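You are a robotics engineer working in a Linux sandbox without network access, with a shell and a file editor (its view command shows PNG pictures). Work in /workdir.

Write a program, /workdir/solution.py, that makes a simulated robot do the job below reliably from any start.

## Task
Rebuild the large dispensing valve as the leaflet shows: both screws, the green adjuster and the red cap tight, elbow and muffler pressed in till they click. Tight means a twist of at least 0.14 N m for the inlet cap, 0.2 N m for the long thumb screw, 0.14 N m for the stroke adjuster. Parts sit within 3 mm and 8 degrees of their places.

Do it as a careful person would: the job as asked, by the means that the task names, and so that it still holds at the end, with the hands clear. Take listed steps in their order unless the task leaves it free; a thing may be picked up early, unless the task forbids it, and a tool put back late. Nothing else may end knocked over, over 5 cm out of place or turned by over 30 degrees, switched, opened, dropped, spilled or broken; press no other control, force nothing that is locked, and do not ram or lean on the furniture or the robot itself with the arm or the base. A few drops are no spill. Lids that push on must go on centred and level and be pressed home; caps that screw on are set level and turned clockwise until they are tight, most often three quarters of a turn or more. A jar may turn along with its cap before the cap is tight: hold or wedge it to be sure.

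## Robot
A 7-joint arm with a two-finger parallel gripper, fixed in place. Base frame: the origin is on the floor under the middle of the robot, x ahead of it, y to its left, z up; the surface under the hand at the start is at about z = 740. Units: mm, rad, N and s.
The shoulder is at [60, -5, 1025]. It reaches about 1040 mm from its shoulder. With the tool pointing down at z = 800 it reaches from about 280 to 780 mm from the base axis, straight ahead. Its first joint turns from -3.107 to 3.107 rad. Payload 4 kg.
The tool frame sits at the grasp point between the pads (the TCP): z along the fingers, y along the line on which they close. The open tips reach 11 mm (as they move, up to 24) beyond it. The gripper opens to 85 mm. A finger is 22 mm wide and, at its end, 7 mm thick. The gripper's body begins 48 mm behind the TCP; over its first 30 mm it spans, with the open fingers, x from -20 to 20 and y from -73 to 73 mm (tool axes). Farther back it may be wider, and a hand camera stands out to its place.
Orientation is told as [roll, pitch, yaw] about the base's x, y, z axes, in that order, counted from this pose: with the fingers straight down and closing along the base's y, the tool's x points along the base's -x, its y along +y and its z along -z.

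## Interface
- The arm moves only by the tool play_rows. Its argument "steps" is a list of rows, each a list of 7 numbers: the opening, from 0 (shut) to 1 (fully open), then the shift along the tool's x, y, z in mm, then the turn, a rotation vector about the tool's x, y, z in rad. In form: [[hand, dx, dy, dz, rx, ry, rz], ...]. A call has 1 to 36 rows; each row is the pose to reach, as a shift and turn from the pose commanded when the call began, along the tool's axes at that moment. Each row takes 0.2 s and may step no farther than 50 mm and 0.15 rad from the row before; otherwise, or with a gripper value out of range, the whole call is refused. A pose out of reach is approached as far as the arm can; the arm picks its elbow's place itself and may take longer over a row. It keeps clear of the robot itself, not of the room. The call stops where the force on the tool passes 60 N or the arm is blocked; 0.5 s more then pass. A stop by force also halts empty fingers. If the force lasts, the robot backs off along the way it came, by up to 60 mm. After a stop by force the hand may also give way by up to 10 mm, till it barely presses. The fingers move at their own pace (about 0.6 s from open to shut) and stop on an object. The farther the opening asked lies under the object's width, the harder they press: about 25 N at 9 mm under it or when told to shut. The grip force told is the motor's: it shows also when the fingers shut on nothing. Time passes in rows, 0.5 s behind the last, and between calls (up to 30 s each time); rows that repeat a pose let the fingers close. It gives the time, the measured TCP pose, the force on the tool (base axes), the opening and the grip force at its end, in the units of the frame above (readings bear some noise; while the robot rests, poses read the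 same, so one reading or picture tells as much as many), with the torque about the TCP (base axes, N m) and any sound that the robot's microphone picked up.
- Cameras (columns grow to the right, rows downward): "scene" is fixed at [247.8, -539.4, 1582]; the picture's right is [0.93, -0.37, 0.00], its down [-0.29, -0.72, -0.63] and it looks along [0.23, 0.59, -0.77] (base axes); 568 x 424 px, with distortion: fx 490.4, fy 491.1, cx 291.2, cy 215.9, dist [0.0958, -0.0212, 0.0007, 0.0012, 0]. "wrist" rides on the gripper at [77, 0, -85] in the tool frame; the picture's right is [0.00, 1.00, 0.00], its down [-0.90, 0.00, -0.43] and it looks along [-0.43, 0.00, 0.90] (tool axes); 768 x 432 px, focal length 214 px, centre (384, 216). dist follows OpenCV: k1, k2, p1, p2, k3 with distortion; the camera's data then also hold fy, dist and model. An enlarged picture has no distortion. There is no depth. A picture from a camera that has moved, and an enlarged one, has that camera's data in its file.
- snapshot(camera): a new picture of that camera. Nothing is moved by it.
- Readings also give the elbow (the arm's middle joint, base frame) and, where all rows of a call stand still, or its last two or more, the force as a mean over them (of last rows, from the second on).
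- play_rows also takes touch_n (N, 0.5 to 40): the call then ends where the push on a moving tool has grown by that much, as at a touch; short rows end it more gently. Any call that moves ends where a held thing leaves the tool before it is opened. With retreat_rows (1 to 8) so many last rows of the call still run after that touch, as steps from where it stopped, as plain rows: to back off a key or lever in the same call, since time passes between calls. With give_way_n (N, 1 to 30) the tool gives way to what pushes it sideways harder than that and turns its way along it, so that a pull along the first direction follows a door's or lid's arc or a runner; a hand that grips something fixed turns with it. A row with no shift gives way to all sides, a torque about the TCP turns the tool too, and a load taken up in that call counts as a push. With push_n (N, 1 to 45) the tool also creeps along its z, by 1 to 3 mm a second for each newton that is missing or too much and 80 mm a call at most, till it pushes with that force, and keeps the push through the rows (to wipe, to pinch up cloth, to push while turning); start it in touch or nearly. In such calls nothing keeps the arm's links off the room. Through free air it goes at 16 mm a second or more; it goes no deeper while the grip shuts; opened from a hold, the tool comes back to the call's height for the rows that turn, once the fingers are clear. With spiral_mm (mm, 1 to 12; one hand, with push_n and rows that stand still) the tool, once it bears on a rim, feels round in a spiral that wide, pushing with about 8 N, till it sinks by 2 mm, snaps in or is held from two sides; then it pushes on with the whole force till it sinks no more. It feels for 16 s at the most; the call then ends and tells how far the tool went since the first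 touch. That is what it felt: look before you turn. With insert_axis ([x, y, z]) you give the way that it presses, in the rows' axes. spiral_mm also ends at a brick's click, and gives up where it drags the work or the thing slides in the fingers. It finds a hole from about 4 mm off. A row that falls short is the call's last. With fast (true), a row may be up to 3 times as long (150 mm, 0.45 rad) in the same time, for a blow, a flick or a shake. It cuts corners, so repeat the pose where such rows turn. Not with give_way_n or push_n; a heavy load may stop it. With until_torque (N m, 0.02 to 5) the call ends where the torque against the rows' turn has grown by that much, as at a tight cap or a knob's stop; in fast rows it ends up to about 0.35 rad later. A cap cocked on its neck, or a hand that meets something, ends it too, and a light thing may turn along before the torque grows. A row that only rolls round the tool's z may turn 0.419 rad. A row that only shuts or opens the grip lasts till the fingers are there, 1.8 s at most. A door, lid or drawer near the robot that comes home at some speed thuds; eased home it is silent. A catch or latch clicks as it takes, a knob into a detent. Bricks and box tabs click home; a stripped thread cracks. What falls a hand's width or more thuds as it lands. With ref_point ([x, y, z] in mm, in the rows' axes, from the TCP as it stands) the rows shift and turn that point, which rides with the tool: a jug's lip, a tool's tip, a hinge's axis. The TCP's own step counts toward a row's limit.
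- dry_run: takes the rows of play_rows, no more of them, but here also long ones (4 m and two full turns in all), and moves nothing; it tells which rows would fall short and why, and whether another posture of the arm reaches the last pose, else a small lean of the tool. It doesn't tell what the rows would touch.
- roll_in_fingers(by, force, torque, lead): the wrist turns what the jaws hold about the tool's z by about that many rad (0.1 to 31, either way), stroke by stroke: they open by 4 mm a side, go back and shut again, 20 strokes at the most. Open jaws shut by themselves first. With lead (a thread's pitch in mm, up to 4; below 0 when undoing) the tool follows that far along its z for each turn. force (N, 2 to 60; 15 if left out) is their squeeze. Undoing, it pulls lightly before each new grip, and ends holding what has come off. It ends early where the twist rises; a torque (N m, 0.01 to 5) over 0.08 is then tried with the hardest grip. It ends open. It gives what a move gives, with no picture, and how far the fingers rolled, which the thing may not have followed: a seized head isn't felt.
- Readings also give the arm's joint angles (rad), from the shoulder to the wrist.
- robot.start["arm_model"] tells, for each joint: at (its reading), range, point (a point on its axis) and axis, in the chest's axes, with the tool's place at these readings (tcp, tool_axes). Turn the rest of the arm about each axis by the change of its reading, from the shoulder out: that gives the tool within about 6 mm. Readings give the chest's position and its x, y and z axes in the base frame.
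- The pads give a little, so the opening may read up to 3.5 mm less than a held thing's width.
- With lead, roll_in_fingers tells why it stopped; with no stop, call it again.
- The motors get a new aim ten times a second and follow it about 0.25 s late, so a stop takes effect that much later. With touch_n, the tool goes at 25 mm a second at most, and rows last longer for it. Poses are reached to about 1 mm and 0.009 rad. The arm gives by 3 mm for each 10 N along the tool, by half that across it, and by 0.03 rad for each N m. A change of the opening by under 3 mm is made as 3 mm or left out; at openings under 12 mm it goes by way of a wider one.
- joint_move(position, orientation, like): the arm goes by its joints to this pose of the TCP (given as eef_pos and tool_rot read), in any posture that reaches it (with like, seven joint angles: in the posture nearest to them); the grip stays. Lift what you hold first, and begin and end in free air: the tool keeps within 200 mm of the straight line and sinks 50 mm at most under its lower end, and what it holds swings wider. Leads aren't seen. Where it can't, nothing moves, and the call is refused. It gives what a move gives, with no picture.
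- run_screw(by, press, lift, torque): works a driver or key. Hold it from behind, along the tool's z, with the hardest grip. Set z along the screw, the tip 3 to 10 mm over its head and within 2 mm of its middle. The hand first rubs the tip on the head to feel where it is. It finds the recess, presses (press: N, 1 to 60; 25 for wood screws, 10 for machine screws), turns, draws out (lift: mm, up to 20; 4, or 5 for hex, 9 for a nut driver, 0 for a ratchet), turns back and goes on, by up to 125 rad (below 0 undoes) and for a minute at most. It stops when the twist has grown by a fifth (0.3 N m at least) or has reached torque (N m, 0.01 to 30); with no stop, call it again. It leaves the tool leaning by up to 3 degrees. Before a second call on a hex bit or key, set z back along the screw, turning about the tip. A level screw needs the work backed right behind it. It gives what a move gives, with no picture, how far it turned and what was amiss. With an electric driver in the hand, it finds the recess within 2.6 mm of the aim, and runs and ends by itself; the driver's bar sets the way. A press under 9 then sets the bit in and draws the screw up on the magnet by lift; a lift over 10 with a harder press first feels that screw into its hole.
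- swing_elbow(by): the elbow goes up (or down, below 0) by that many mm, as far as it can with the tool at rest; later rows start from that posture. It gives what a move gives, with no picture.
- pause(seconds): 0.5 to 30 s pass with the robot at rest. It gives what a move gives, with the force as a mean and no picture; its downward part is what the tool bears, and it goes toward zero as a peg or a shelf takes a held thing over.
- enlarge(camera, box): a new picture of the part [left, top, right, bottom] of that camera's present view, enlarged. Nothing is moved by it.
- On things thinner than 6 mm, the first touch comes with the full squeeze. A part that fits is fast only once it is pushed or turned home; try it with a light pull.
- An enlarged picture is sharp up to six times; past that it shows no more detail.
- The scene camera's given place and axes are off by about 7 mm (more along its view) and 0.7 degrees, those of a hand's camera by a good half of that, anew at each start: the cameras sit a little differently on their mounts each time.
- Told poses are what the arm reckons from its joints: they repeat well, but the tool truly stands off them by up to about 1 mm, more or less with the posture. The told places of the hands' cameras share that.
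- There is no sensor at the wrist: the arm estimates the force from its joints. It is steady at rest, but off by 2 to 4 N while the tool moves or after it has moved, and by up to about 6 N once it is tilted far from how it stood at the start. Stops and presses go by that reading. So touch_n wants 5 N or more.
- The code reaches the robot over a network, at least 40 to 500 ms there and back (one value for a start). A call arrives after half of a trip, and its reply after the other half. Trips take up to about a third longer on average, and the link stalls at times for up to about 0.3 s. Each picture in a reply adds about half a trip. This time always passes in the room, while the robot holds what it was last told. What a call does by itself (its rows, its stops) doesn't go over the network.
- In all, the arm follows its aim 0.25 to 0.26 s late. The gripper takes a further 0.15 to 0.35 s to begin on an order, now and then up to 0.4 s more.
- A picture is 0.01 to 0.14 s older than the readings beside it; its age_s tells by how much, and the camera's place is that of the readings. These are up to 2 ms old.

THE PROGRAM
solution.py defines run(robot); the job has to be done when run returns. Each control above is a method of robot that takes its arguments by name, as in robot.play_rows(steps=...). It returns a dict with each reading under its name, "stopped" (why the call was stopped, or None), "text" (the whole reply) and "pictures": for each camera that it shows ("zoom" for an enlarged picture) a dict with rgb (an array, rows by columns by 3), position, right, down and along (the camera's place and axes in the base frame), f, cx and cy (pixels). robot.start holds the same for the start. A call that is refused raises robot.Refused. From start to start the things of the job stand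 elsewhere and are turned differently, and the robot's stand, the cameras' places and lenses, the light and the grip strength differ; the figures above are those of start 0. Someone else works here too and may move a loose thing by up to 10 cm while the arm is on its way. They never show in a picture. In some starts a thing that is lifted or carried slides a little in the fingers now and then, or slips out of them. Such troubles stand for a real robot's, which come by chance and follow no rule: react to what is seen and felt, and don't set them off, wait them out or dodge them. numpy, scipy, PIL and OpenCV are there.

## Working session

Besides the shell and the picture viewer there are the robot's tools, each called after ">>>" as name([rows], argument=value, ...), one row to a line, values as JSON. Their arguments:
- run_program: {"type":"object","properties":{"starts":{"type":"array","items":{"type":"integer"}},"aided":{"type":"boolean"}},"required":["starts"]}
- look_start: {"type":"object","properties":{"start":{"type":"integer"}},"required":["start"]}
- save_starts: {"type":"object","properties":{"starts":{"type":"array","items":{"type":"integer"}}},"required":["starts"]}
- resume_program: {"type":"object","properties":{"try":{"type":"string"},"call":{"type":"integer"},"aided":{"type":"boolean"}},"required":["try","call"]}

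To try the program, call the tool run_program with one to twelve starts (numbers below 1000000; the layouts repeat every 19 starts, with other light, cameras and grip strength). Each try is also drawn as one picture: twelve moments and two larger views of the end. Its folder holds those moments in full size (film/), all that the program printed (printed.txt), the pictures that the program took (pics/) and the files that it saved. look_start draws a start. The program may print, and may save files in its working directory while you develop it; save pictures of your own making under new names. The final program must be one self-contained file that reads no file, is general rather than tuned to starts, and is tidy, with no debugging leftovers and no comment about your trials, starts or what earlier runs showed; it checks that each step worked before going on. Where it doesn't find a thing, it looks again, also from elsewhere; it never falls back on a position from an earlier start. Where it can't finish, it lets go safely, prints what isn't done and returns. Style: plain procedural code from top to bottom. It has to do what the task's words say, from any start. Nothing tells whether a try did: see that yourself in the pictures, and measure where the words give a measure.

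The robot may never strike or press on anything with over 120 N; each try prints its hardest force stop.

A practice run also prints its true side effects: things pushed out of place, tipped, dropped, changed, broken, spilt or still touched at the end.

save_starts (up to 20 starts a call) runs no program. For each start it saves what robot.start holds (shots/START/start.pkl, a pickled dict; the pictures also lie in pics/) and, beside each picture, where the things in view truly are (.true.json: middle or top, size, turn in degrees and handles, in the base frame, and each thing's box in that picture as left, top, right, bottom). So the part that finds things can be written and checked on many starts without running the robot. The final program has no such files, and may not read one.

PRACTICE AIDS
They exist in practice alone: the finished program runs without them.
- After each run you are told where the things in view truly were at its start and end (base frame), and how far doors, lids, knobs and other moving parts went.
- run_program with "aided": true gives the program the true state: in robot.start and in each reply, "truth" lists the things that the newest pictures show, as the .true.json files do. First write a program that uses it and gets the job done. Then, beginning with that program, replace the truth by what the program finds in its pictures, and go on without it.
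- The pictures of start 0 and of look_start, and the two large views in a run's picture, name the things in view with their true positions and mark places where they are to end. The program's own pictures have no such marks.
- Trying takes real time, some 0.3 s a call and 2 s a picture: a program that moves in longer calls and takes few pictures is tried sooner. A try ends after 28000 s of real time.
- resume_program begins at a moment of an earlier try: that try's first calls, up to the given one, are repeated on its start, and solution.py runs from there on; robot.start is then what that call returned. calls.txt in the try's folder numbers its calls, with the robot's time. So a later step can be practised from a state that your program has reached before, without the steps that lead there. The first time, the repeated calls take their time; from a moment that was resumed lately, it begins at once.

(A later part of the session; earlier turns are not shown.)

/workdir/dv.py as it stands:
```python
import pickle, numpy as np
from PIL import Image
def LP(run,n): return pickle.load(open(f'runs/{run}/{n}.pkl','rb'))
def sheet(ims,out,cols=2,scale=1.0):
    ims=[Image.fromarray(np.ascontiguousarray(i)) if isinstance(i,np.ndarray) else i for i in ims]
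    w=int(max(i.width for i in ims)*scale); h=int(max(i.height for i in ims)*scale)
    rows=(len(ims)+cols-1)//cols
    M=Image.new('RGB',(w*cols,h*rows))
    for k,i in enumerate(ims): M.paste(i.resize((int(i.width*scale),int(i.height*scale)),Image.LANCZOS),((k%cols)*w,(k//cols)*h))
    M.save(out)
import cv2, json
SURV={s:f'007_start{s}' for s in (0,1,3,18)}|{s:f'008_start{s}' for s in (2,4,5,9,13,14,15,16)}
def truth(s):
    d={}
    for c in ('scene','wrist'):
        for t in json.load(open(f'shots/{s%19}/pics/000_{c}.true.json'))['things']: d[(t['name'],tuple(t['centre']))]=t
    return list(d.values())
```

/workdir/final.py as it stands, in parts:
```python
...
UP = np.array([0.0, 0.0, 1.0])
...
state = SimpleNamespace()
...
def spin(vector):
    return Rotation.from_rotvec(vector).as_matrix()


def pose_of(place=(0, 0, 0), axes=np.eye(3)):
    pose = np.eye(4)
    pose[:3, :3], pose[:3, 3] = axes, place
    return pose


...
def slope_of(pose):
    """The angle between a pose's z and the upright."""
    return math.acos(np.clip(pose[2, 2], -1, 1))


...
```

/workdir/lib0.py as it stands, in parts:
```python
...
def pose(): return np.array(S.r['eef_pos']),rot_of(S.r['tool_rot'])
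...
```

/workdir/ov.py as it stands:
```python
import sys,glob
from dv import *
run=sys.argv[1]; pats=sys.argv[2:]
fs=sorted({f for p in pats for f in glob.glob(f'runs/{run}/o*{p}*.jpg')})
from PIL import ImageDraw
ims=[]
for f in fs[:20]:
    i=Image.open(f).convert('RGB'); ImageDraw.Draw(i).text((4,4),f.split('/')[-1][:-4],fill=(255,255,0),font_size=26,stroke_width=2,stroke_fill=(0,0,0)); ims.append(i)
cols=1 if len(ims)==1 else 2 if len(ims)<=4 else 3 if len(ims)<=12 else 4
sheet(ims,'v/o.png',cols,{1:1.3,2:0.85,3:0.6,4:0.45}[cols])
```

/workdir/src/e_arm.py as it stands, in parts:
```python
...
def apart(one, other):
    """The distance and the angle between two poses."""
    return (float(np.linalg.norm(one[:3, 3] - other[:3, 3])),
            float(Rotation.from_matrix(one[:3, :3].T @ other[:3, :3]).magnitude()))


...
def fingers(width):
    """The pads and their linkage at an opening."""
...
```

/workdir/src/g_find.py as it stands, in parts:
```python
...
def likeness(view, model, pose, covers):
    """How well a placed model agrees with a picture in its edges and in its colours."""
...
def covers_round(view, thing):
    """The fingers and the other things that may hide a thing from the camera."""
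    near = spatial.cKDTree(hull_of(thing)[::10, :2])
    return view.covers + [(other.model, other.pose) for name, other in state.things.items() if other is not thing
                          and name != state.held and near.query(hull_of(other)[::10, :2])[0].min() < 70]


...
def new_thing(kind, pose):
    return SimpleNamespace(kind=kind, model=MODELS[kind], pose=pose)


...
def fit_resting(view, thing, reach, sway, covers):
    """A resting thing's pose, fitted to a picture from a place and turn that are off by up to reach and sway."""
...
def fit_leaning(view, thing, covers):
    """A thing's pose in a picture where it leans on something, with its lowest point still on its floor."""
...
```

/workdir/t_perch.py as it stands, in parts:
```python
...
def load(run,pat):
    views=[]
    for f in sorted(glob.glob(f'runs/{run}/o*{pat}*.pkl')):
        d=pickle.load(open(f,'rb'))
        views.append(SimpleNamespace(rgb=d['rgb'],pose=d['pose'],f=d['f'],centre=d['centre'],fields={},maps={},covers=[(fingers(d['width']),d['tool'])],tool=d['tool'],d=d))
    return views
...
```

>>> run_program(starts=[256,257,258,260,264,262,251])

```text
start 256: the program ran to its end; ended at 1415 s after 417 calls; force stops 0; side effects: none; picture: runs/038_start256/film.png
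truly, at the start (base frame, mm): carbide seat middle [738.0, -35.0, 749.0], turned 67.0 degrees; lantern ring middle [470.0, -23.0, 747.0], turned 88.0 degrees; stem packing middle [543.0, 150.0, 746.0], turned -172.0 degrees; isolator plate middle [440.0, -376.0, 746.0], turned 143.0 degrees; air cylinder middle [574.0, -407.0, 767.0], turned -63.0 degrees; buffer ring middle [708.0, 34.0, 746.0], turned 53.0 degrees; closing spring middle [759.0, 29.0, 753.0], turned -174.0 degrees; spring cup middle [443.0, 246.0, 745.0], turned -60.0 degrees; cylinder cover middle [592.0, -172.0, 755.0], turned 154.0 degrees; inlet strainer middle [606.0, 189.0, 754.0], turned -6.0 degrees; needle piston middle [469.0, -225.0, 754.0], turned -5.0 degrees; inlet cap middle [596.0, 136.0, 755.0], turned -130.0 degrees; long thumb screw middle [718.0, -238.0, 803.0], turned -90.0 degrees; long thumb screw middle [718.0, -362.0, 803.0], turned -90.0 degrees; stroke adjuster middle [473.0, 308.0, 751.0], turned -170.0 degrees; air elbow middle [773.0, 109.0, 746.0], turned -100.0 degrees
truly, at the end (base frame, mm): isolator plate middle [618.0, -70.0, 818.0], turned 90.0 degrees; air cylinder middle [618.0, -70.0, 851.0], turned -90.0 degrees; cylinder cover middle [618.0, -105.0, 885.0], turned -90.0 degrees; inlet cap middle [618.0, 12.0, 831.0], turned 125.0 degrees; long thumb screw middle [618.0, -35.0, 863.0], turned 161.0 degrees; long thumb screw middle [618.0, -105.0, 863.0], turned 178.0 degrees; stroke adjuster middle [618.0, -70.0, 917.0], turned 49.0 degrees; air elbow middle [624.0, -140.0, 903.0], turned -88.0 degrees; exhaust muffler middle [618.0, -170.0, 908.0], turned -147.0 degrees
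[ 118] stock {'tall rack': 0.26} missing []
done 17

start 257: the program ran to its end; ended at 1506 s after 413 calls; force stops 0; side effects: none; picture: runs/038_start257/film.png
truly, at the start (base frame, mm): carbide seat middle [404.0, -22.0, 749.0], turned -5.0 degrees; lantern ring middle [716.0, 382.0, 747.0], turned -124.0 degrees; stem packing middle [464.0, 281.0, 746.0], turned 58.0 degrees; isolator plate middle [408.0, 66.0, 746.0], turned -136.0 degrees; air cylinder middle [353.0, -152.0, 767.0], turned -145.0 degrees; buffer ring middle [308.0, 10.0, 746.0], turned -57.0 degrees; closing spring middle [510.0, 181.0, 753.0], turned -94.0 degrees; spring cup middle [361.0, 283.0, 745.0], turned -156.0 degrees; cylinder cover middle [492.0, -247.0, 755.0], turned -123.0 degrees; inlet strainer middle [654.0, 51.0, 754.0], turned -45.0 degrees; needle piston middle [455.0, -87.0, 754.0], turned 3.0 degrees; inlet cap middle [481.0, 337.0, 755.0], turned 170.0 degrees; long thumb screw middle [618.0, -138.0, 803.0], turned -90.0 degrees; long thumb screw middle [618.0, -262.0, 803.0], turned -90.0 degrees; stroke adjuster middle [653.0, 108.0, 751.0], turned -143.0 degrees; air elbow middle [554.0, 356.0, 746.0], turned -133.0 degrees
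truly, at the end (base frame, mm): isolator plate middle [518.0, 30.0, 818.0], turned -90.0 degrees; air cylinder middle [518.0, 30.0, 851.0], turned 90.0 degrees; cylinder cover middle [518.0, -5.0, 885.0], turned -90.0 degrees; inlet cap middle [518.0, 112.0, 831.0], turned 36.0 degrees; long thumb screw middle [518.0, 65.0, 863.0], turned 160.0 degrees; long thumb screw middle [518.0, -5.0, 863.0], turned 161.0 degrees; stroke adjuster middle [518.0, 30.0, 917.0], turned 104.0 degrees; air elbow middle [524.0, -40.0, 903.0], turned -87.0 degrees; exhaust muffler middle [518.0, -70.0, 908.0], turned -146.0 degrees
[ 129] stock {'valve': 0.26, 'strainer': 0.24} missing []
done 17

start 258: the program ran to its end; ended at 1604 s after 429 calls; force stops 0; side effects: none; picture: runs/038_start258/film.png
truly, at the start (base frame, mm): carbide seat middle [370.0, 82.0, 749.0], turned 80.0 degrees; lantern ring middle [323.0, 16.0, 747.0], turned -11.0 degrees; stem packing middle [491.0, 318.0, 746.0], turned -16.0 degrees; isolator plate middle [347.0, -132.0, 746.0], turned -122.0 degrees; air cylinder middle [629.0, -22.0, 767.0], turned -34.0 degrees; buffer ring middle [350.0, 289.0, 746.0], turned 171.0 degrees; closing spring middle [720.0, 289.0, 753.0], turned -133.0 degrees; spring cup middle [537.0, 395.0, 745.0], turned -5.0 degrees; cylinder cover middle [514.0, -123.0, 755.0], turned 85.0 degrees; inlet strainer middle [571.0, -112.0, 754.0], turned 23.0 degrees; needle piston middle [400.0, -264.0, 754.0], turned -142.0 degrees; inlet cap middle [416.0, 31.0, 755.0], turned -105.0 degrees; long thumb screw middle [618.0, -138.0, 803.0], turned -90.0 degrees; long thumb screw middle [618.0, -262.0, 803.0], turned -90.0 degrees; stroke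 adjuster middle [565.0, 270.0, 751.0], turned -160.0 degrees; air elbow middle [674.0, 158.0, 746.0], turned -62.0 degrees
truly, at the end (base frame, mm): isolator plate middle [518.0, 31.0, 818.0], turned 90.0 degrees; air cylinder middle [518.0, 30.0, 851.0], turned -90.0 degrees; cylinder cover middle [518.0, -5.0, 885.0], turned -90.0 degrees; inlet cap middle [518.0, 112.0, 831.0], turned -141.0 degrees; long thumb screw middle [518.0, -5.0, 863.0], turned 167.0 degrees; long thumb screw middle [518.0, 65.0, 863.0], turned 166.0 degrees; stroke adjuster middle [518.0, 30.0, 917.0], turned 102.0 degrees; air elbow middle [524.0, -40.0, 903.0], turned -88.0 degrees; exhaust muffler middle [518.0, -70.0, 908.0], turned -104.0 degrees
[ 136] stock {'piston': 0.23} missing []
done 17

start 260: the program ran to its end; ended at 1525 s after 409 calls; force stops 0; side effects: none; picture: runs/038_start260/film.png
truly, at the start (base frame, mm): carbide seat middle [669.0, 324.0, 749.0], turned -86.0 degrees; lantern ring middle [517.0, 267.0, 747.0], turned -56.0 degrees; stem packing middle [497.0, 96.0, 746.0], turned 3.0 degrees; isolator plate middle [464.0, -93.0, 746.0], turned 104.0 degrees; air cylinder middle [723.0, 69.0, 767.0], turned 2.0 degrees; buffer ring middle [622.0, 331.0, 746.0], turned -174.0 degrees; closing spring middle [455.0, 153.0, 753.0], turned 164.0 degrees; spring cup middle [649.0, 229.0, 745.0], turned -179.0 degrees; cylinder cover middle [584.0, -78.0, 755.0], turned -128.0 degrees; inlet strainer middle [472.0, 314.0, 754.0], turned -40.0 degrees; needle piston middle [437.0, -183.0, 754.0], turned 170.0 degrees; inlet cap middle [596.0, 283.0, 755.0], turned -83.0 degrees; long thumb screw middle [718.0, -88.0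, 803.0], turned -90.0 degrees; long thumb screw middle [718.0, -212.0, 803.0], turned -90.0 degrees; stroke adjuster middle [699.0, 160.0, 751.0], turned -21.0 degrees; air elbow middle [776.0, 345.0, 746.0], turned 168.0 degrees
truly, at the end (base frame, mm): isolator plate middle [618.0, 80.0, 818.0], turned 90.0 degrees; air cylinder middle [618.0, 80.0, 851.0], turned -90.0 degrees; cylinder cover middle [618.0, 45.0, 885.0], turned -90.0 degrees; inlet cap middle [618.0, 162.0, 831.0], turned 151.0 degrees; long thumb screw middle [618.0, 45.0, 863.0], turned 144.0 degrees; long thumb screw middle [618.0, 115.0, 863.0], turned 158.0 degrees; stroke adjuster middle [618.0, 80.0, 917.0], turned -98.0 degrees; air elbow middle [624.0, 10.0, 903.0], turned -92.0 degrees; exhaust muffler middle [618.0, -20.0, 908.0], turned -147.0 degrees
[ 120] stock {'first screw': 0.29} missing []
done 17

start 264: the program ran to its end; ended at 1662 s after 418 calls; force stops 0; side effects: none; picture: runs/038_start264/film.png
truly, at the start (base frame, mm): carbide seat middle [411.0, 178.0, 749.0], turned -120.0 degrees; lantern ring middle [534.0, 341.0, 747.0], turned 95.0 degrees; stem packing middle [482.0, 373.0, 746.0], turned 7.0 degrees; isolator plate middle [621.0, 85.0, 746.0], turned -72.0 degrees; air cylinder middle [356.0, -72.0, 767.0], turned 86.0 degrees; buffer ring middle [332.0, 204.0, 746.0], turned 30.0 degrees; closing spring middle [314.0, 414.0, 753.0], turned 4.0 degrees; spring cup middle [312.0, 362.0, 745.0], turned -82.0 degrees; cylinder cover middle [449.0, -152.0, 755.0], turned -115.0 degrees; inlet strainer middle [439.0, 90.0, 754.0], turned -86.0 degrees; needle piston middle [452.0, 5.0, 754.0], turned -62.0 degrees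; inlet cap middle [629.0, 210.0, 755.0], turned 14.0 degrees; long thumb screw middle [618.0, -38.0, 803.0], turned -90.0 degrees; long thumb screw middle [618.0, -162.0, 803.0], turned -90.0 degrees; stroke adjuster middle [399.0, 333.0, 751.0], turned -139.0 degrees; air elbow middle [683.0, 371.0, 746.0], turned -15.0 degrees
truly, at the end (base frame, mm): isolator plate middle [518.0, 130.0, 818.0], turned 90.0 degrees; air cylinder middle [518.0, 130.0, 851.0], turned 90.0 degrees; cylinder cover middle [518.0, 95.0, 885.0], turned -90.0 degrees; inlet cap middle [518.0, 212.0, 831.0], turned -128.0 degrees; long thumb screw middle [518.0, 95.0, 863.0], turned 145.0 degrees; long thumb screw middle [518.0, 165.0, 863.0], turned 155.0 degrees; stroke adjuster middle [518.0, 130.0, 917.0], turned 91.0 degrees; air elbow middle [525.0, 60.0, 903.0], turned -92.0 degrees; exhaust muffler middle [518.0, 30.0, 908.0], turned -148.0 degrees; blue elbow middle [360.0, -290.0, 765.0], turned -90.0 degrees
[ 124] stock {} missing []
done 17

start 262: the program ran to its end; ended at 1692 s after 492 calls; force stops 0; side effects: none; picture: runs/038_start262/film.png
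truly, at the start (base frame, mm): carbide seat middle [663.0, 398.0, 749.0], turned -104.0 degrees; lantern ring middle [626.0, 258.0, 747.0], turned 109.0 degrees; stem packing middle [834.0, 400.0, 746.0], turned 177.0 degrees; isolator plate middle [874.0, -148.0, 746.0], turned 100.0 degrees; air cylinder middle [445.0, 113.0, 767.0], turned 48.0 degrees; buffer ring middle [725.0, 163.0, 746.0], turned -44.0 degrees; closing spring middle [497.0, 359.0, 753.0], turned 102.0 degrees; spring cup middle [455.0, 396.0, 745.0], turned 83.0 degrees; cylinder cover middle [587.0, -135.0, 755.0], turned -76.0 degrees; inlet strainer middle [667.0, 242.0, 754.0], turned -69.0 degrees; needle piston middle [711.0, 115.0, 755.0], turned 42.0 degrees; inlet cap middle [529.0, 234.0, 755.0], turned -171.0 degrees; long thumb screw middle [718.0, -88.0, 803.0], turned -90.0 degrees; long thumb screw middle [718.0, -212.0, 803.0], turned -90.0 degrees; stroke adjuster middle [407.0, 257.0, 751.0], turned -121.0 degrees; air elbow middle [561.0, 13.0, 749.0], turned 145.0 degrees
truly, at the end (base frame, mm): isolator plate middle [618.0, 80.0, 818.0], turned -90.0 degrees; air cylinder middle [618.0, 80.0, 851.0], turned -90.0 degrees; cylinder cover middle [618.0, 45.0, 885.0], turned -90.0 degrees; inlet cap middle [618.0, 162.0, 831.0], turned 83.0 degrees; long thumb screw middle [618.0, 45.0, 863.0], turned 148.0 degrees; long thumb screw middle [618.0, 115.0, 863.0], turned 170.0 degrees; stroke adjuster middle [618.0, 80.0, 917.0], turned 98.0 degrees; air elbow middle [563.0, 17.0, 750.0], turned 145.0 degrees; exhaust muffler middle [644.0, 313.0, 749.0], turned -104.0 degrees
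Stopped: the elbow can't be found. Not done: elbow, muffler.
[ 126] stock {} missing []
[ 168] LOST strainer 4.80 stopped in row 3: the held thing left the tool; the commanded pose is now the measured one None
[ 711] LOST cup 15.50 None None
[1460] LOST elbow 5.60 None None
[1595] stock {} missing ['elbow']
[1670] stock {} missing ['elbow']
done 15

start 251: the program ran to its end; ended at 1549 s after 415 calls; force stops 0; side effects: none; picture: runs/038_start251/film.png
truly, at the start (base frame, mm): carbide seat middle [466.0, 156.0, 749.0], turned 54.0 degrees; lantern ring middle [566.0, 286.0, 747.0], turned 129.0 degrees; stem packing middle [834.0, 378.0, 746.0], turned -114.0 degrees; isolator plate middle [451.0, -90.0, 746.0], turned -32.0 degrees; air cylinder middle [592.0, -207.0, 767.0], turned 170.0 degrees; buffer ring middle [681.0, 73.0, 746.0], turned 148.0 degrees; closing spring middle [540.0, 415.0, 753.0], turned -140.0 degrees; spring cup middle [632.0, 419.0, 745.0], turned 94.0 degrees; cylinder cover middle [566.0, -45.0, 755.0], turned -91.0 degrees; inlet strainer middle [612.0, 337.0, 754.0], turned 19.0 degrees; needle piston middle [475.0, 62.0, 754.0], turned 71.0 degrees; inlet cap middle [666.0, 16.0, 755.0], turned -117.0 degrees; long thumb screw middle [718.0, -38.0, 803.0], turned -90.0 degrees; long thumb screw middle [718.0, -162.0, 803.0], turned -90.0 degrees; stroke adjuster middle [489.0, 313.0, 751.0], turned 131.0 degrees; air elbow middle [719.0, 224.0, 746.0], turned 31.0 degrees
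truly, at the end (base frame, mm): isolator plate middle [618.0, 130.0, 818.0], turned -89.0 degrees; air cylinder middle [618.0, 130.0, 851.0], turned 91.0 degrees; cylinder cover middle [618.0, 95.0, 885.0], turned -89.0 degrees; inlet cap middle [618.0, 212.0, 831.0], turned 83.0 degrees; long thumb screw middle [618.0, 165.0, 863.0], turned 147.0 degrees; long thumb screw middle [618.0, 95.0, 863.0], turned 162.0 degrees; stroke adjuster middle [618.0, 130.0, 917.0], turned -86.0 degrees; air elbow middle [625.0, 60.0, 903.0], turned -91.0 degrees; exhaust muffler middle [619.0, 30.0, 908.0], turned -145.0 degrees; blue elbow middle [460.0, -290.0, 765.0], turned -90.0 degrees
[ 125] stock {'piston': 0.27} missing []
[ 188] SPIRAL stopped in row 3: it sank and bears again, or is held from two sides; the commanded pose is now the measured one short -1.43 off [-0.82,
[ 388] SPIRAL None short -2.03 off [-1.0, 0.87] [-1.0, -1.2, 8.1]
done 17
```

```bash
cd /workdir; awk -F'[][]' '$2+0>=1425' runs/038_start262/log.txt | cut -c1-260; ls runs/038_start262/*.jpg | tail -32 | xargs -n1 basename | tr '\n' ' '
```

```text
[1430] roll adjuster the twist at the wrist rose to the torque asked for 0.04 2 [-0.08, -0.23, -3.34] None
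[1435] check adjuster e 0.60 c 1.00 off [0.12, 0.71, -0.26] -0.00
[1435] checkpoint 15
[1435] plan elbow pick 13 0.95 -0.65 37 put None [531.97, -140.77, 768.47] -4.19 -0.65
[1435] tight travel 8.20 11.18
[1454] refit elbow [0.4] moved [0.7, 1.06, 0.0] up 0.00
[1460] closed elbow -7.40 off [-0.03, -0.01, 2.63] [-1.3, -1.6, 5.6]
[1460] LOST elbow 5.60 None None
[1470] on table elbow [([566.0, 23.0, 746.0], 0.15)]
[1476] on table elbow [([565.0, 23.0, 746.0], 0.12)]
[1485] on table elbow [([565.0, 23.0, 746.0], 0.18)]
[1509] perched elbow [([-47.0, -51.0, -59.0], np.float64(0.0), np.float64(0.11)), ([-42.0, -53.0, -59.0], np.float64(0.0), np.float64(0.05)), ([-44.0, -46.0, -59.0], np.float64(0.0), np.float64(0.04)), ([-40.0, -47.0, -60.0], np.float64(-0.01), np.float64(0.03
[1595] screw in rack 0.05 [1.37, -60.6, 4.0]
[1595] screw in rack 0.02 [2.68, 0.49, 4.0]
[1595] screw in rack 0.05 [3.14, 59.71, 4.0]
[1595] stock {} missing ['elbow']
[1595] on table elbow []
[1670] screw in rack 0.05 [1.21, -60.68, 4.0]
[1670] screw in rack 0.03 [2.65, 0.55, 4.0]
[1670] screw in rack 0.03 [0.48, 61.62, 4.0]
[1670] stock {} missing ['elbow']
[1670] on table elbow []
o043_check_spring.jpg o044_refit_cup.jpg o045_look_for_cup.jpg o046_refit_cup.jpg o047_refit_cup.jpg o048_insert_cup.jpg o049_check_cup.jpg o050_refit_cover.jpg o051_insert_cover.jpg o052_check_cover.jpg o053_refit_screw.jpg o054_insert_first_screw.jpg o055_check_first_screw.jpg o056_check_first_screw.jpg o057_refit_screw.jpg o058_insert_second_screw.jpg o059_check_second_screw.jpg o060_check_second_screw.jpg o061_refit_adjuster.jpg o062_insert_adjuster.jpg o063_check_adjuster.jpg o064_check_adjuster.jpg o065_refit_elbow.jpg o066_look_for_elbow.jpg o067_look_for_elbow.jpg o068_look_for_elbow.jpg o069_valve_elbow.jpg o070_valve_elbow.jpg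 o071_valve_elbow.jpg o072_valve_elbow.jpg o073_rack.jpg o074_rack.jpg 
```

```bash
cd /workdir && python3 ov.py 038_start262 065_ 066_ 067_ 068_ 069_ 070_ 071_ 072_; grep -n "elbow" runs/032_start148/log.txt | cut -c1-200 | head -20; grep -n "elbow" runs/028_start91/log.txt | cut -c1-200 | head
```

```text
27:elbow: [380.0, 2.0, 1298.2]
245:[1492] plan elbow pick 13 0.95 -0.65 37 put None [531.97, -140.77, 768.47] -4.19 -0.65
247:[1512] refit elbow [0.44] moved [0.42, 0.79, 0.0] up -0.00
248:[1517] closed elbow 0.20 off [-0.15, 0.19, 1.03] [-3.2, 1.3, 0.9]
251:[1527] plan elbow pick 25.40 -1.05 -0.65 49.40 put cover [623.63, -11.35, 923.12] -1.57 0.92
252:[1537] refit elbow [0.28, 0.19, 0.11, 0.08, 0.07, 0.03, 0.32] moved [6.79, -0.64, 0.0] up 0.00
253:[1544] closed elbow 0.20 off [0.6, -0.16, -0.23] [-0.7, 3.2, 2.2]
255:[1552] grip elbow [0.39, 0.42] [-0.3, -0.45, -0.15, -0.0] [0.029, -0.112, -0.038, 0.2] 
257:[1557] lowered elbow short 0.63 off [0.47, -0.04] [1.6, -1.4, -0.2] None
258:[1568] check elbow e 0.45 c 0.95 off [0.124, 0.18, -0.027] 0.01
259:[1577] press elbow [0.58, -0.38, -1.57] [-6.4, 1.6, 17.6] None snap
260:[1580] check elbow e 0.48 c 0.96 off [0.021, -0.012, -0.059] 0.01
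55:elbow: [292.1, -29.9, 1374.1]
145:[ 640] stock {} missing ['buffer ring', 'elbow']
154:elbow: [-5.0, 401.8, 1131.2]
271:[1653] plan elbow pick 13 0.96 -0.65 37 put None [532.02, -140.84, 768.16] -4.19 -0.65
273:[1668] refit elbow [0.43] moved [0.52, 0.4, 0.0]
274:[1668]    truth elbow [-1.24, -0.25, 2.5] tilt 90 yaw 145.00
275:[1673] closed elbow -0.60 off [-0.12, 0.26, 0.64] [0.1, 1.1, 0.8]
285:elbow: [345.2, -114.0, 1313.0]
290:[1676] LOST elbow 2.70 stopped in row 5: the held thing left the tool; the commanded pose is now the measured one None
291:[1681] refit elbow [0.018] moved [10.92, 1.25, -0.0]
```

View /workdir/v/o.png

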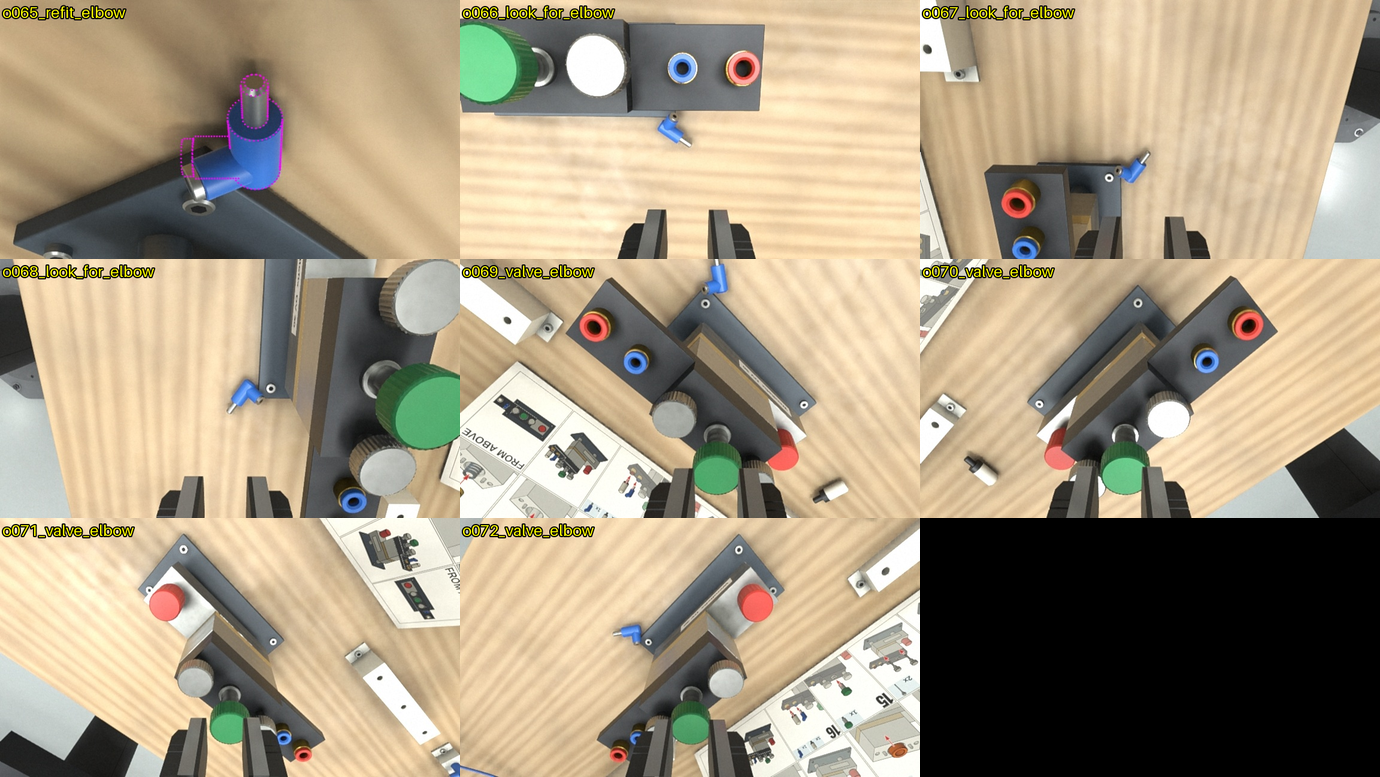

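```bash
cd /workdir && cat t_cy.py; cat > t_el.py <<'E'
from dl import *
import glob
ims=[]
for f in sorted(glob.glob('runs/03[2-8]*/o*refit_elbow.pkl')+glob.glob('runs/028_start91/o*refit_elbow.pkl')[:1]):
    d=pickle.load(open(f,'rb'))
    if d.get('wood') is None: continue
    state.wood=d['wood']
    view=SimpleNamespace(rgb=d['rgb'],pose=d['pose'],f=d['f'],centre=d['centre'],fields={},maps={},covers=[(fingers(d['width']),d['tool'])],tool=d['tool'])
    state.things={k:new_thing(*v) for k,v in d['things'].items() if k!='elbow'}
    th=new_thing('elbow',d['placed'][0])
    if th.pose[2,2]>0.9: continue
    cov=covers_round(view,th)
    def sc(p):
        e,c=likeness(view,th.model,p,cov); return e*math.sqrt(c)
    t0=time.time(); p=fit_leaning(view,th,cov)
    print(f[5:28],'%.2f %.2f ratio %.2f'%(sc(th.pose),sc(p),sc(p)/sc(th.pose)),'turn %.2f'%apart(p,th.pose)[1],'slope %.2f'%abs(slope_of(p)-slope_of(th.pose)),'xz %.2f'%p[2,0],'%.1fs'%(time.time()-t0))
E
python3 t_el.py
```

```text
from dl import *
import sys
run=sys.argv[1]; ims=[]
def note(*a): print(*[np.round(x,2) if isinstance(x,(np.ndarray,float)) else x for x in a])
for pat in sys.argv[2:]:
    f=sorted(glob.glob(f'runs/{run}/o{pat}*.pkl'))[0]; d=pickle.load(open(f,'rb'))
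    v=LV(run,pat); state.wood=d['wood']; kind=f.split('_',3)[-1][:-4].replace('_',' ')
    state.things={k:new_thing(*t) for k,t in d['things'].items() if k!=kind}; state.doubted=[]
    t=new_thing(kind,d['placed'][0]); print(pat,end=' '); refit(v,t)
    ims.append(Image.fromarray(overlay(v,t.model,t.pose)))
sheet(ims,'v/o.png',3,0.6)
028_start91/o074_refit_ 0.02 0.02 ratio 1.05 turn 0.33 slope 0.03 xz 0.33 1.9s
032_start136/o089_refit 0.43 0.30 ratio 0.69 turn 0.19 slope 0.01 xz -0.19 0.8s
032_start147/o061_refit 0.52 0.58 ratio 1.10 turn 0.06 slope 0.01 xz -0.06 1.6s
032_start147/o062_refit 0.46 0.36 ratio 0.80 turn 0.14 slope 0.12 xz -0.07 0.7s
032_start148/o076_refit 0.44 0.45 ratio 1.03 turn 0.34 slope 0.01 xz 0.34 2.4s
032_start148/o077_refit 0.41 0.32 ratio 0.80 turn 0.17 slope 0.02 xz -0.16 0.7s
032_start149/o061_refit 0.54 0.44 ratio 0.81 turn 0.17 slope 0.16 xz -0.07 0.8s
032_start149/o062_refit 0.41 0.35 ratio 0.85 turn 0.17 slope 0.01 xz -0.17 0.7s
032_start151/o082_refit 0.50 0.54 ratio 1.08 turn 0.10 slope 0.01 xz -0.09 0.8s
032_start151/o083_refit 0.44 0.34 ratio 0.77 turn 0.14 slope 0.09 xz -0.11 0.8s
032_start153/o059_refit 0.48 0.49 ratio 1.03 turn 0.08 slope 0.02 xz -0.07 0.7s
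032_start153/o060_refit 0.44 0.38 ratio 0.87 turn 0.17 slope 0.01 xz -0.17 0.7s
032_start164/o070_refit 0.42 0.33 ratio 0.79 turn 0.14 slope 0.13 xz -0.07 0.7s
033_start200/o020_refit 0.60 0.57 ratio 0.95 turn 0.11 slope 0.02 xz -0.11 1.3s
033_start201/o023_refit 0.50 0.43 ratio 0.85 turn 0.14 slope 0.12 xz -0.07 1.1s
033_start201/o024_refit 0.56 0.56 ratio 1.02 turn 0.16 slope 0.12 xz -0.10 0.8s
033_start202/o020_refit 0.43 0.37 ratio 0.85 turn 0.16 slope 0.14 xz -0.07 1.0s
033_start202/o023_refit 0.49 0.52 ratio 1.07 turn 0.13 slope 0.06 xz -0.12 0.9s
033_start202/o024_refit 0.38 0.32 ratio 0.84 turn 0.14 slope 0.13 xz -0.07 1.3s
033_start202/o026_refit 0.52 0.57 ratio 1.10 turn 0.10 slope 0.00 xz -0.10 1.2s
033_start202/o027_refit 0.46 0.36 ratio 0.78 turn 0.15 slope 0.04 xz 0.15 1.7s
033_start202/o028_refit 0.53 0.46 ratio 0.87 turn 0.26 slope 0.25 xz -0.09 0.9s
033_start203/o020_refit 0.43 0.30 ratio 0.71 turn 0.19 slope 0.02 xz -0.19 1.3s
033_start203/o022_refit 0.46 0.51 ratio 1.11 turn 0.10 slope 0.06 xz -0.09 1.0s
033_start203/o023_refit 0.55 0.51 ratio 0.92 turn 0.14 slope 0.05 xz -0.13 1.3s
033_start203/o024_refit 0.41 0.34 ratio 0.81 turn 0.18 slope 0.02 xz -0.18 1.2s
034_start209/o058_refit 0.51 0.58 ratio 1.13 turn 0.10 slope 0.01 xz -0.10 1.5s
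034_start209/o060_refit 0.56 0.52 ratio 0.93 turn 0.05 slope 0.01 xz 0.05 1.1s
034_start209/o061_refit 0.48 0.47 ratio 0.98 turn 0.15 slope 0.12 xz -0.09 1.1s
034_start209/o062_refit 0.61 0.54 ratio 0.89 turn 0.17 slope 0.13 xz -0.11 0.8s
034_start211/o064_refit 0.42 0.24 ratio 0.57 turn 0.20 slope 0.02 xz -0.20 1.0s
034_start213/o060_refit 0.51 0.51 ratio 1.00 turn 0.08 slope 0.03 xz -0.08 1.4s
034_start214/o059_refit 0.51 0.42 ratio 0.83 turn 0.15 slope 0.14 xz -0.06 1.3s
034_start214/o060_refit 0.59 0.55 ratio 0.94 turn 0.16 slope 0.14 xz -0.08 1.0s
034_start216/o067_refit 0.56 0.58 ratio 1.05 turn 0.12 slope 0.02 xz -0.12 1.1s
034_start217/o057_refit 0.48 0.49 ratio 1.01 turn 0.15 slope 0.02 xz -0.15 2.2s
034_start217/o058_refit 0.41 0.39 ratio 0.94 turn 0.15 slope 0.01 xz -0.15 1.1s
038_start251/o059_refit 0.55 0.53 ratio 0.97 turn 0.15 slope 0.13 xz -0.07 1.4s
038_start256/o057_refit 0.53 0.44 ratio 0.84 turn 0.20 slope 0.20 xz -0.03 1.2s
038_start256/o058_refit 0.47 0.37 ratio 0.79 turn 0.14 slope 0.12 xz -0.07 0.9s
038_start257/o059_refit 0.59 0.60 ratio 1.02 turn 0.10 slope 0.02 xz -0.10 1.2s
038_start258/o060_refit 0.50 0.51 ratio 1.03 turn 0.07 slope 0.03 xz -0.06 1.2s
038_start258/o061_refit 0.43 0.40 ratio 0.94 turn 0.15 slope 0.02 xz -0.15 1.0s
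038_start260/o058_refit 0.58 0.60 ratio 1.03 turn 0.13 slope 0.03 xz -0.13 1.3s
038_start262/o065_refit 0.40 0.43 ratio 1.07 turn 0.31 slope 0.01 xz 0.30 2.6s
038_start264/o057_refit 0.51 0.45 ratio 0.88 turn 0.17 slope 0.15 xz -0.07 1.2s
038_start264/o058_refit 0.43 0.31 ratio 0.72 turn 0.19 slope 0.01 xz -0.19 1.1s
```

```bash
cd /workdir && cat > t_el.py <<'E'
from dl import *
import glob
ims=[]
for f in sorted(glob.glob('runs/03[2-8]*/o*refit_elbow.pkl')):
    d=pickle.load(open(f,'rb'))
    if d.get('wood') is None: continue
    state.wood=d['wood']
    view=SimpleNamespace(rgb=d['rgb'],pose=d['pose'],f=d['f'],centre=d['centre'],fields={},maps={},covers=[(fingers(d['width']),d['tool'])],tool=d['tool'])
    state.things={k:new_thing(*v) for k,v in d['things'].items() if k!='elbow'}
    th=new_thing('elbow',d['placed'][0])
    if th.pose[2,2]>0.9: continue
    cov=covers_round(view,th)
    def sc(p):
        e,c=likeness(view,th.model,p,cov); return e*math.sqrt(c)
    s=np.sign(th.pose[2,1])
    ps=[th.pose@pose_of(axes=spin(s*r*UP)) for r in (0,-0.08,0.15,0.3,0.4,0.5,0.6,0.75)]
    print(f[5:22],np.round([sc(p) for p in ps],2), np.round([sc(fit_resting(view,new_thing('elbow',p),2,0.02,cov)) for p in ps[3:]],2))
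E
python3 t_el.py | awk 'NR%3==0 || /148|262/'
```

```text
032_start147/o062 [0.46 0.41 0.33 0.27 0.25 0.26 0.23 0.23] [0.31 0.29 0.3  0.25 0.28]
032_start148/o076 [0.44 0.42 0.44 0.44 0.5  0.47 0.41 0.38] [0.44 0.5  0.48 0.41 0.38]
032_start148/o077 [0.41 0.44 0.31 0.27 0.26 0.26 0.25 0.26] [0.27 0.26 0.26 0.25 0.26]
032_start149/o061 [0.54 0.52 0.4  0.34 0.34 0.3  0.28 0.29] [0.34 0.34 0.31 0.28 0.29]
032_start151/o083 [0.44 0.51 0.35 0.3  0.28 0.28 0.25 0.25] [0.3  0.28 0.28 0.25 0.25]
032_start164/o070 [0.42 0.44 0.36 0.28 0.25 0.24 0.24 0.23] [0.29 0.27 0.27 0.25 0.25]
033_start201/o024 [0.56 0.59 0.43 0.36 0.36 0.32 0.31 0.31] [0.41 0.42 0.37 0.33 0.32]
033_start202/o024 [0.38 0.41 0.32 0.25 0.22 0.21 0.2  0.18] [0.28 0.26 0.25 0.23 0.24]
033_start202/o028 [0.53 0.5  0.38 0.33 0.34 0.3  0.26 0.28] [0.33 0.34 0.3  0.26 0.29]
033_start203/o023 [0.55 0.57 0.46 0.37 0.41 0.38 0.34 0.33] [0.4  0.42 0.4  0.35 0.36]
034_start209/o060 [0.56 0.55 0.48 0.36 0.34 0.34 0.32 0.29] [0.37 0.34 0.33 0.31 0.29]
034_start211/o064 [0.42 0.37 0.33 0.27 0.24 0.23 0.24 0.22] [0.29 0.24 0.24 0.24 0.25]
034_start214/o060 [0.59 0.59 0.48 0.38 0.4  0.36 0.33 0.32] [0.4  0.42 0.37 0.33 0.32]
034_start217/o058 [0.41 0.36 0.3  0.26 0.24 0.23 0.23 0.2 ] [0.31 0.3  0.29 0.29 0.26]
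038_start256/o058 [0.47 0.52 0.34 0.33 0.31 0.29 0.27 0.26] [0.33 0.31 0.29 0.27 0.26]
038_start258/o061 [0.43 0.38 0.33 0.29 0.26 0.25 0.23 0.21] [0.33 0.31 0.29 0.26 0.25]
038_start262/o065 [0.4  0.4  0.42 0.43 0.47 0.48 0.38 0.35] [0.42 0.48 0.48 0.38 0.35]
038_start264/o057 [0.51 0.47 0.4  0.31 0.29 0.28 0.27 0.25] [0.33 0.31 0.3  0.27 0.27]
```

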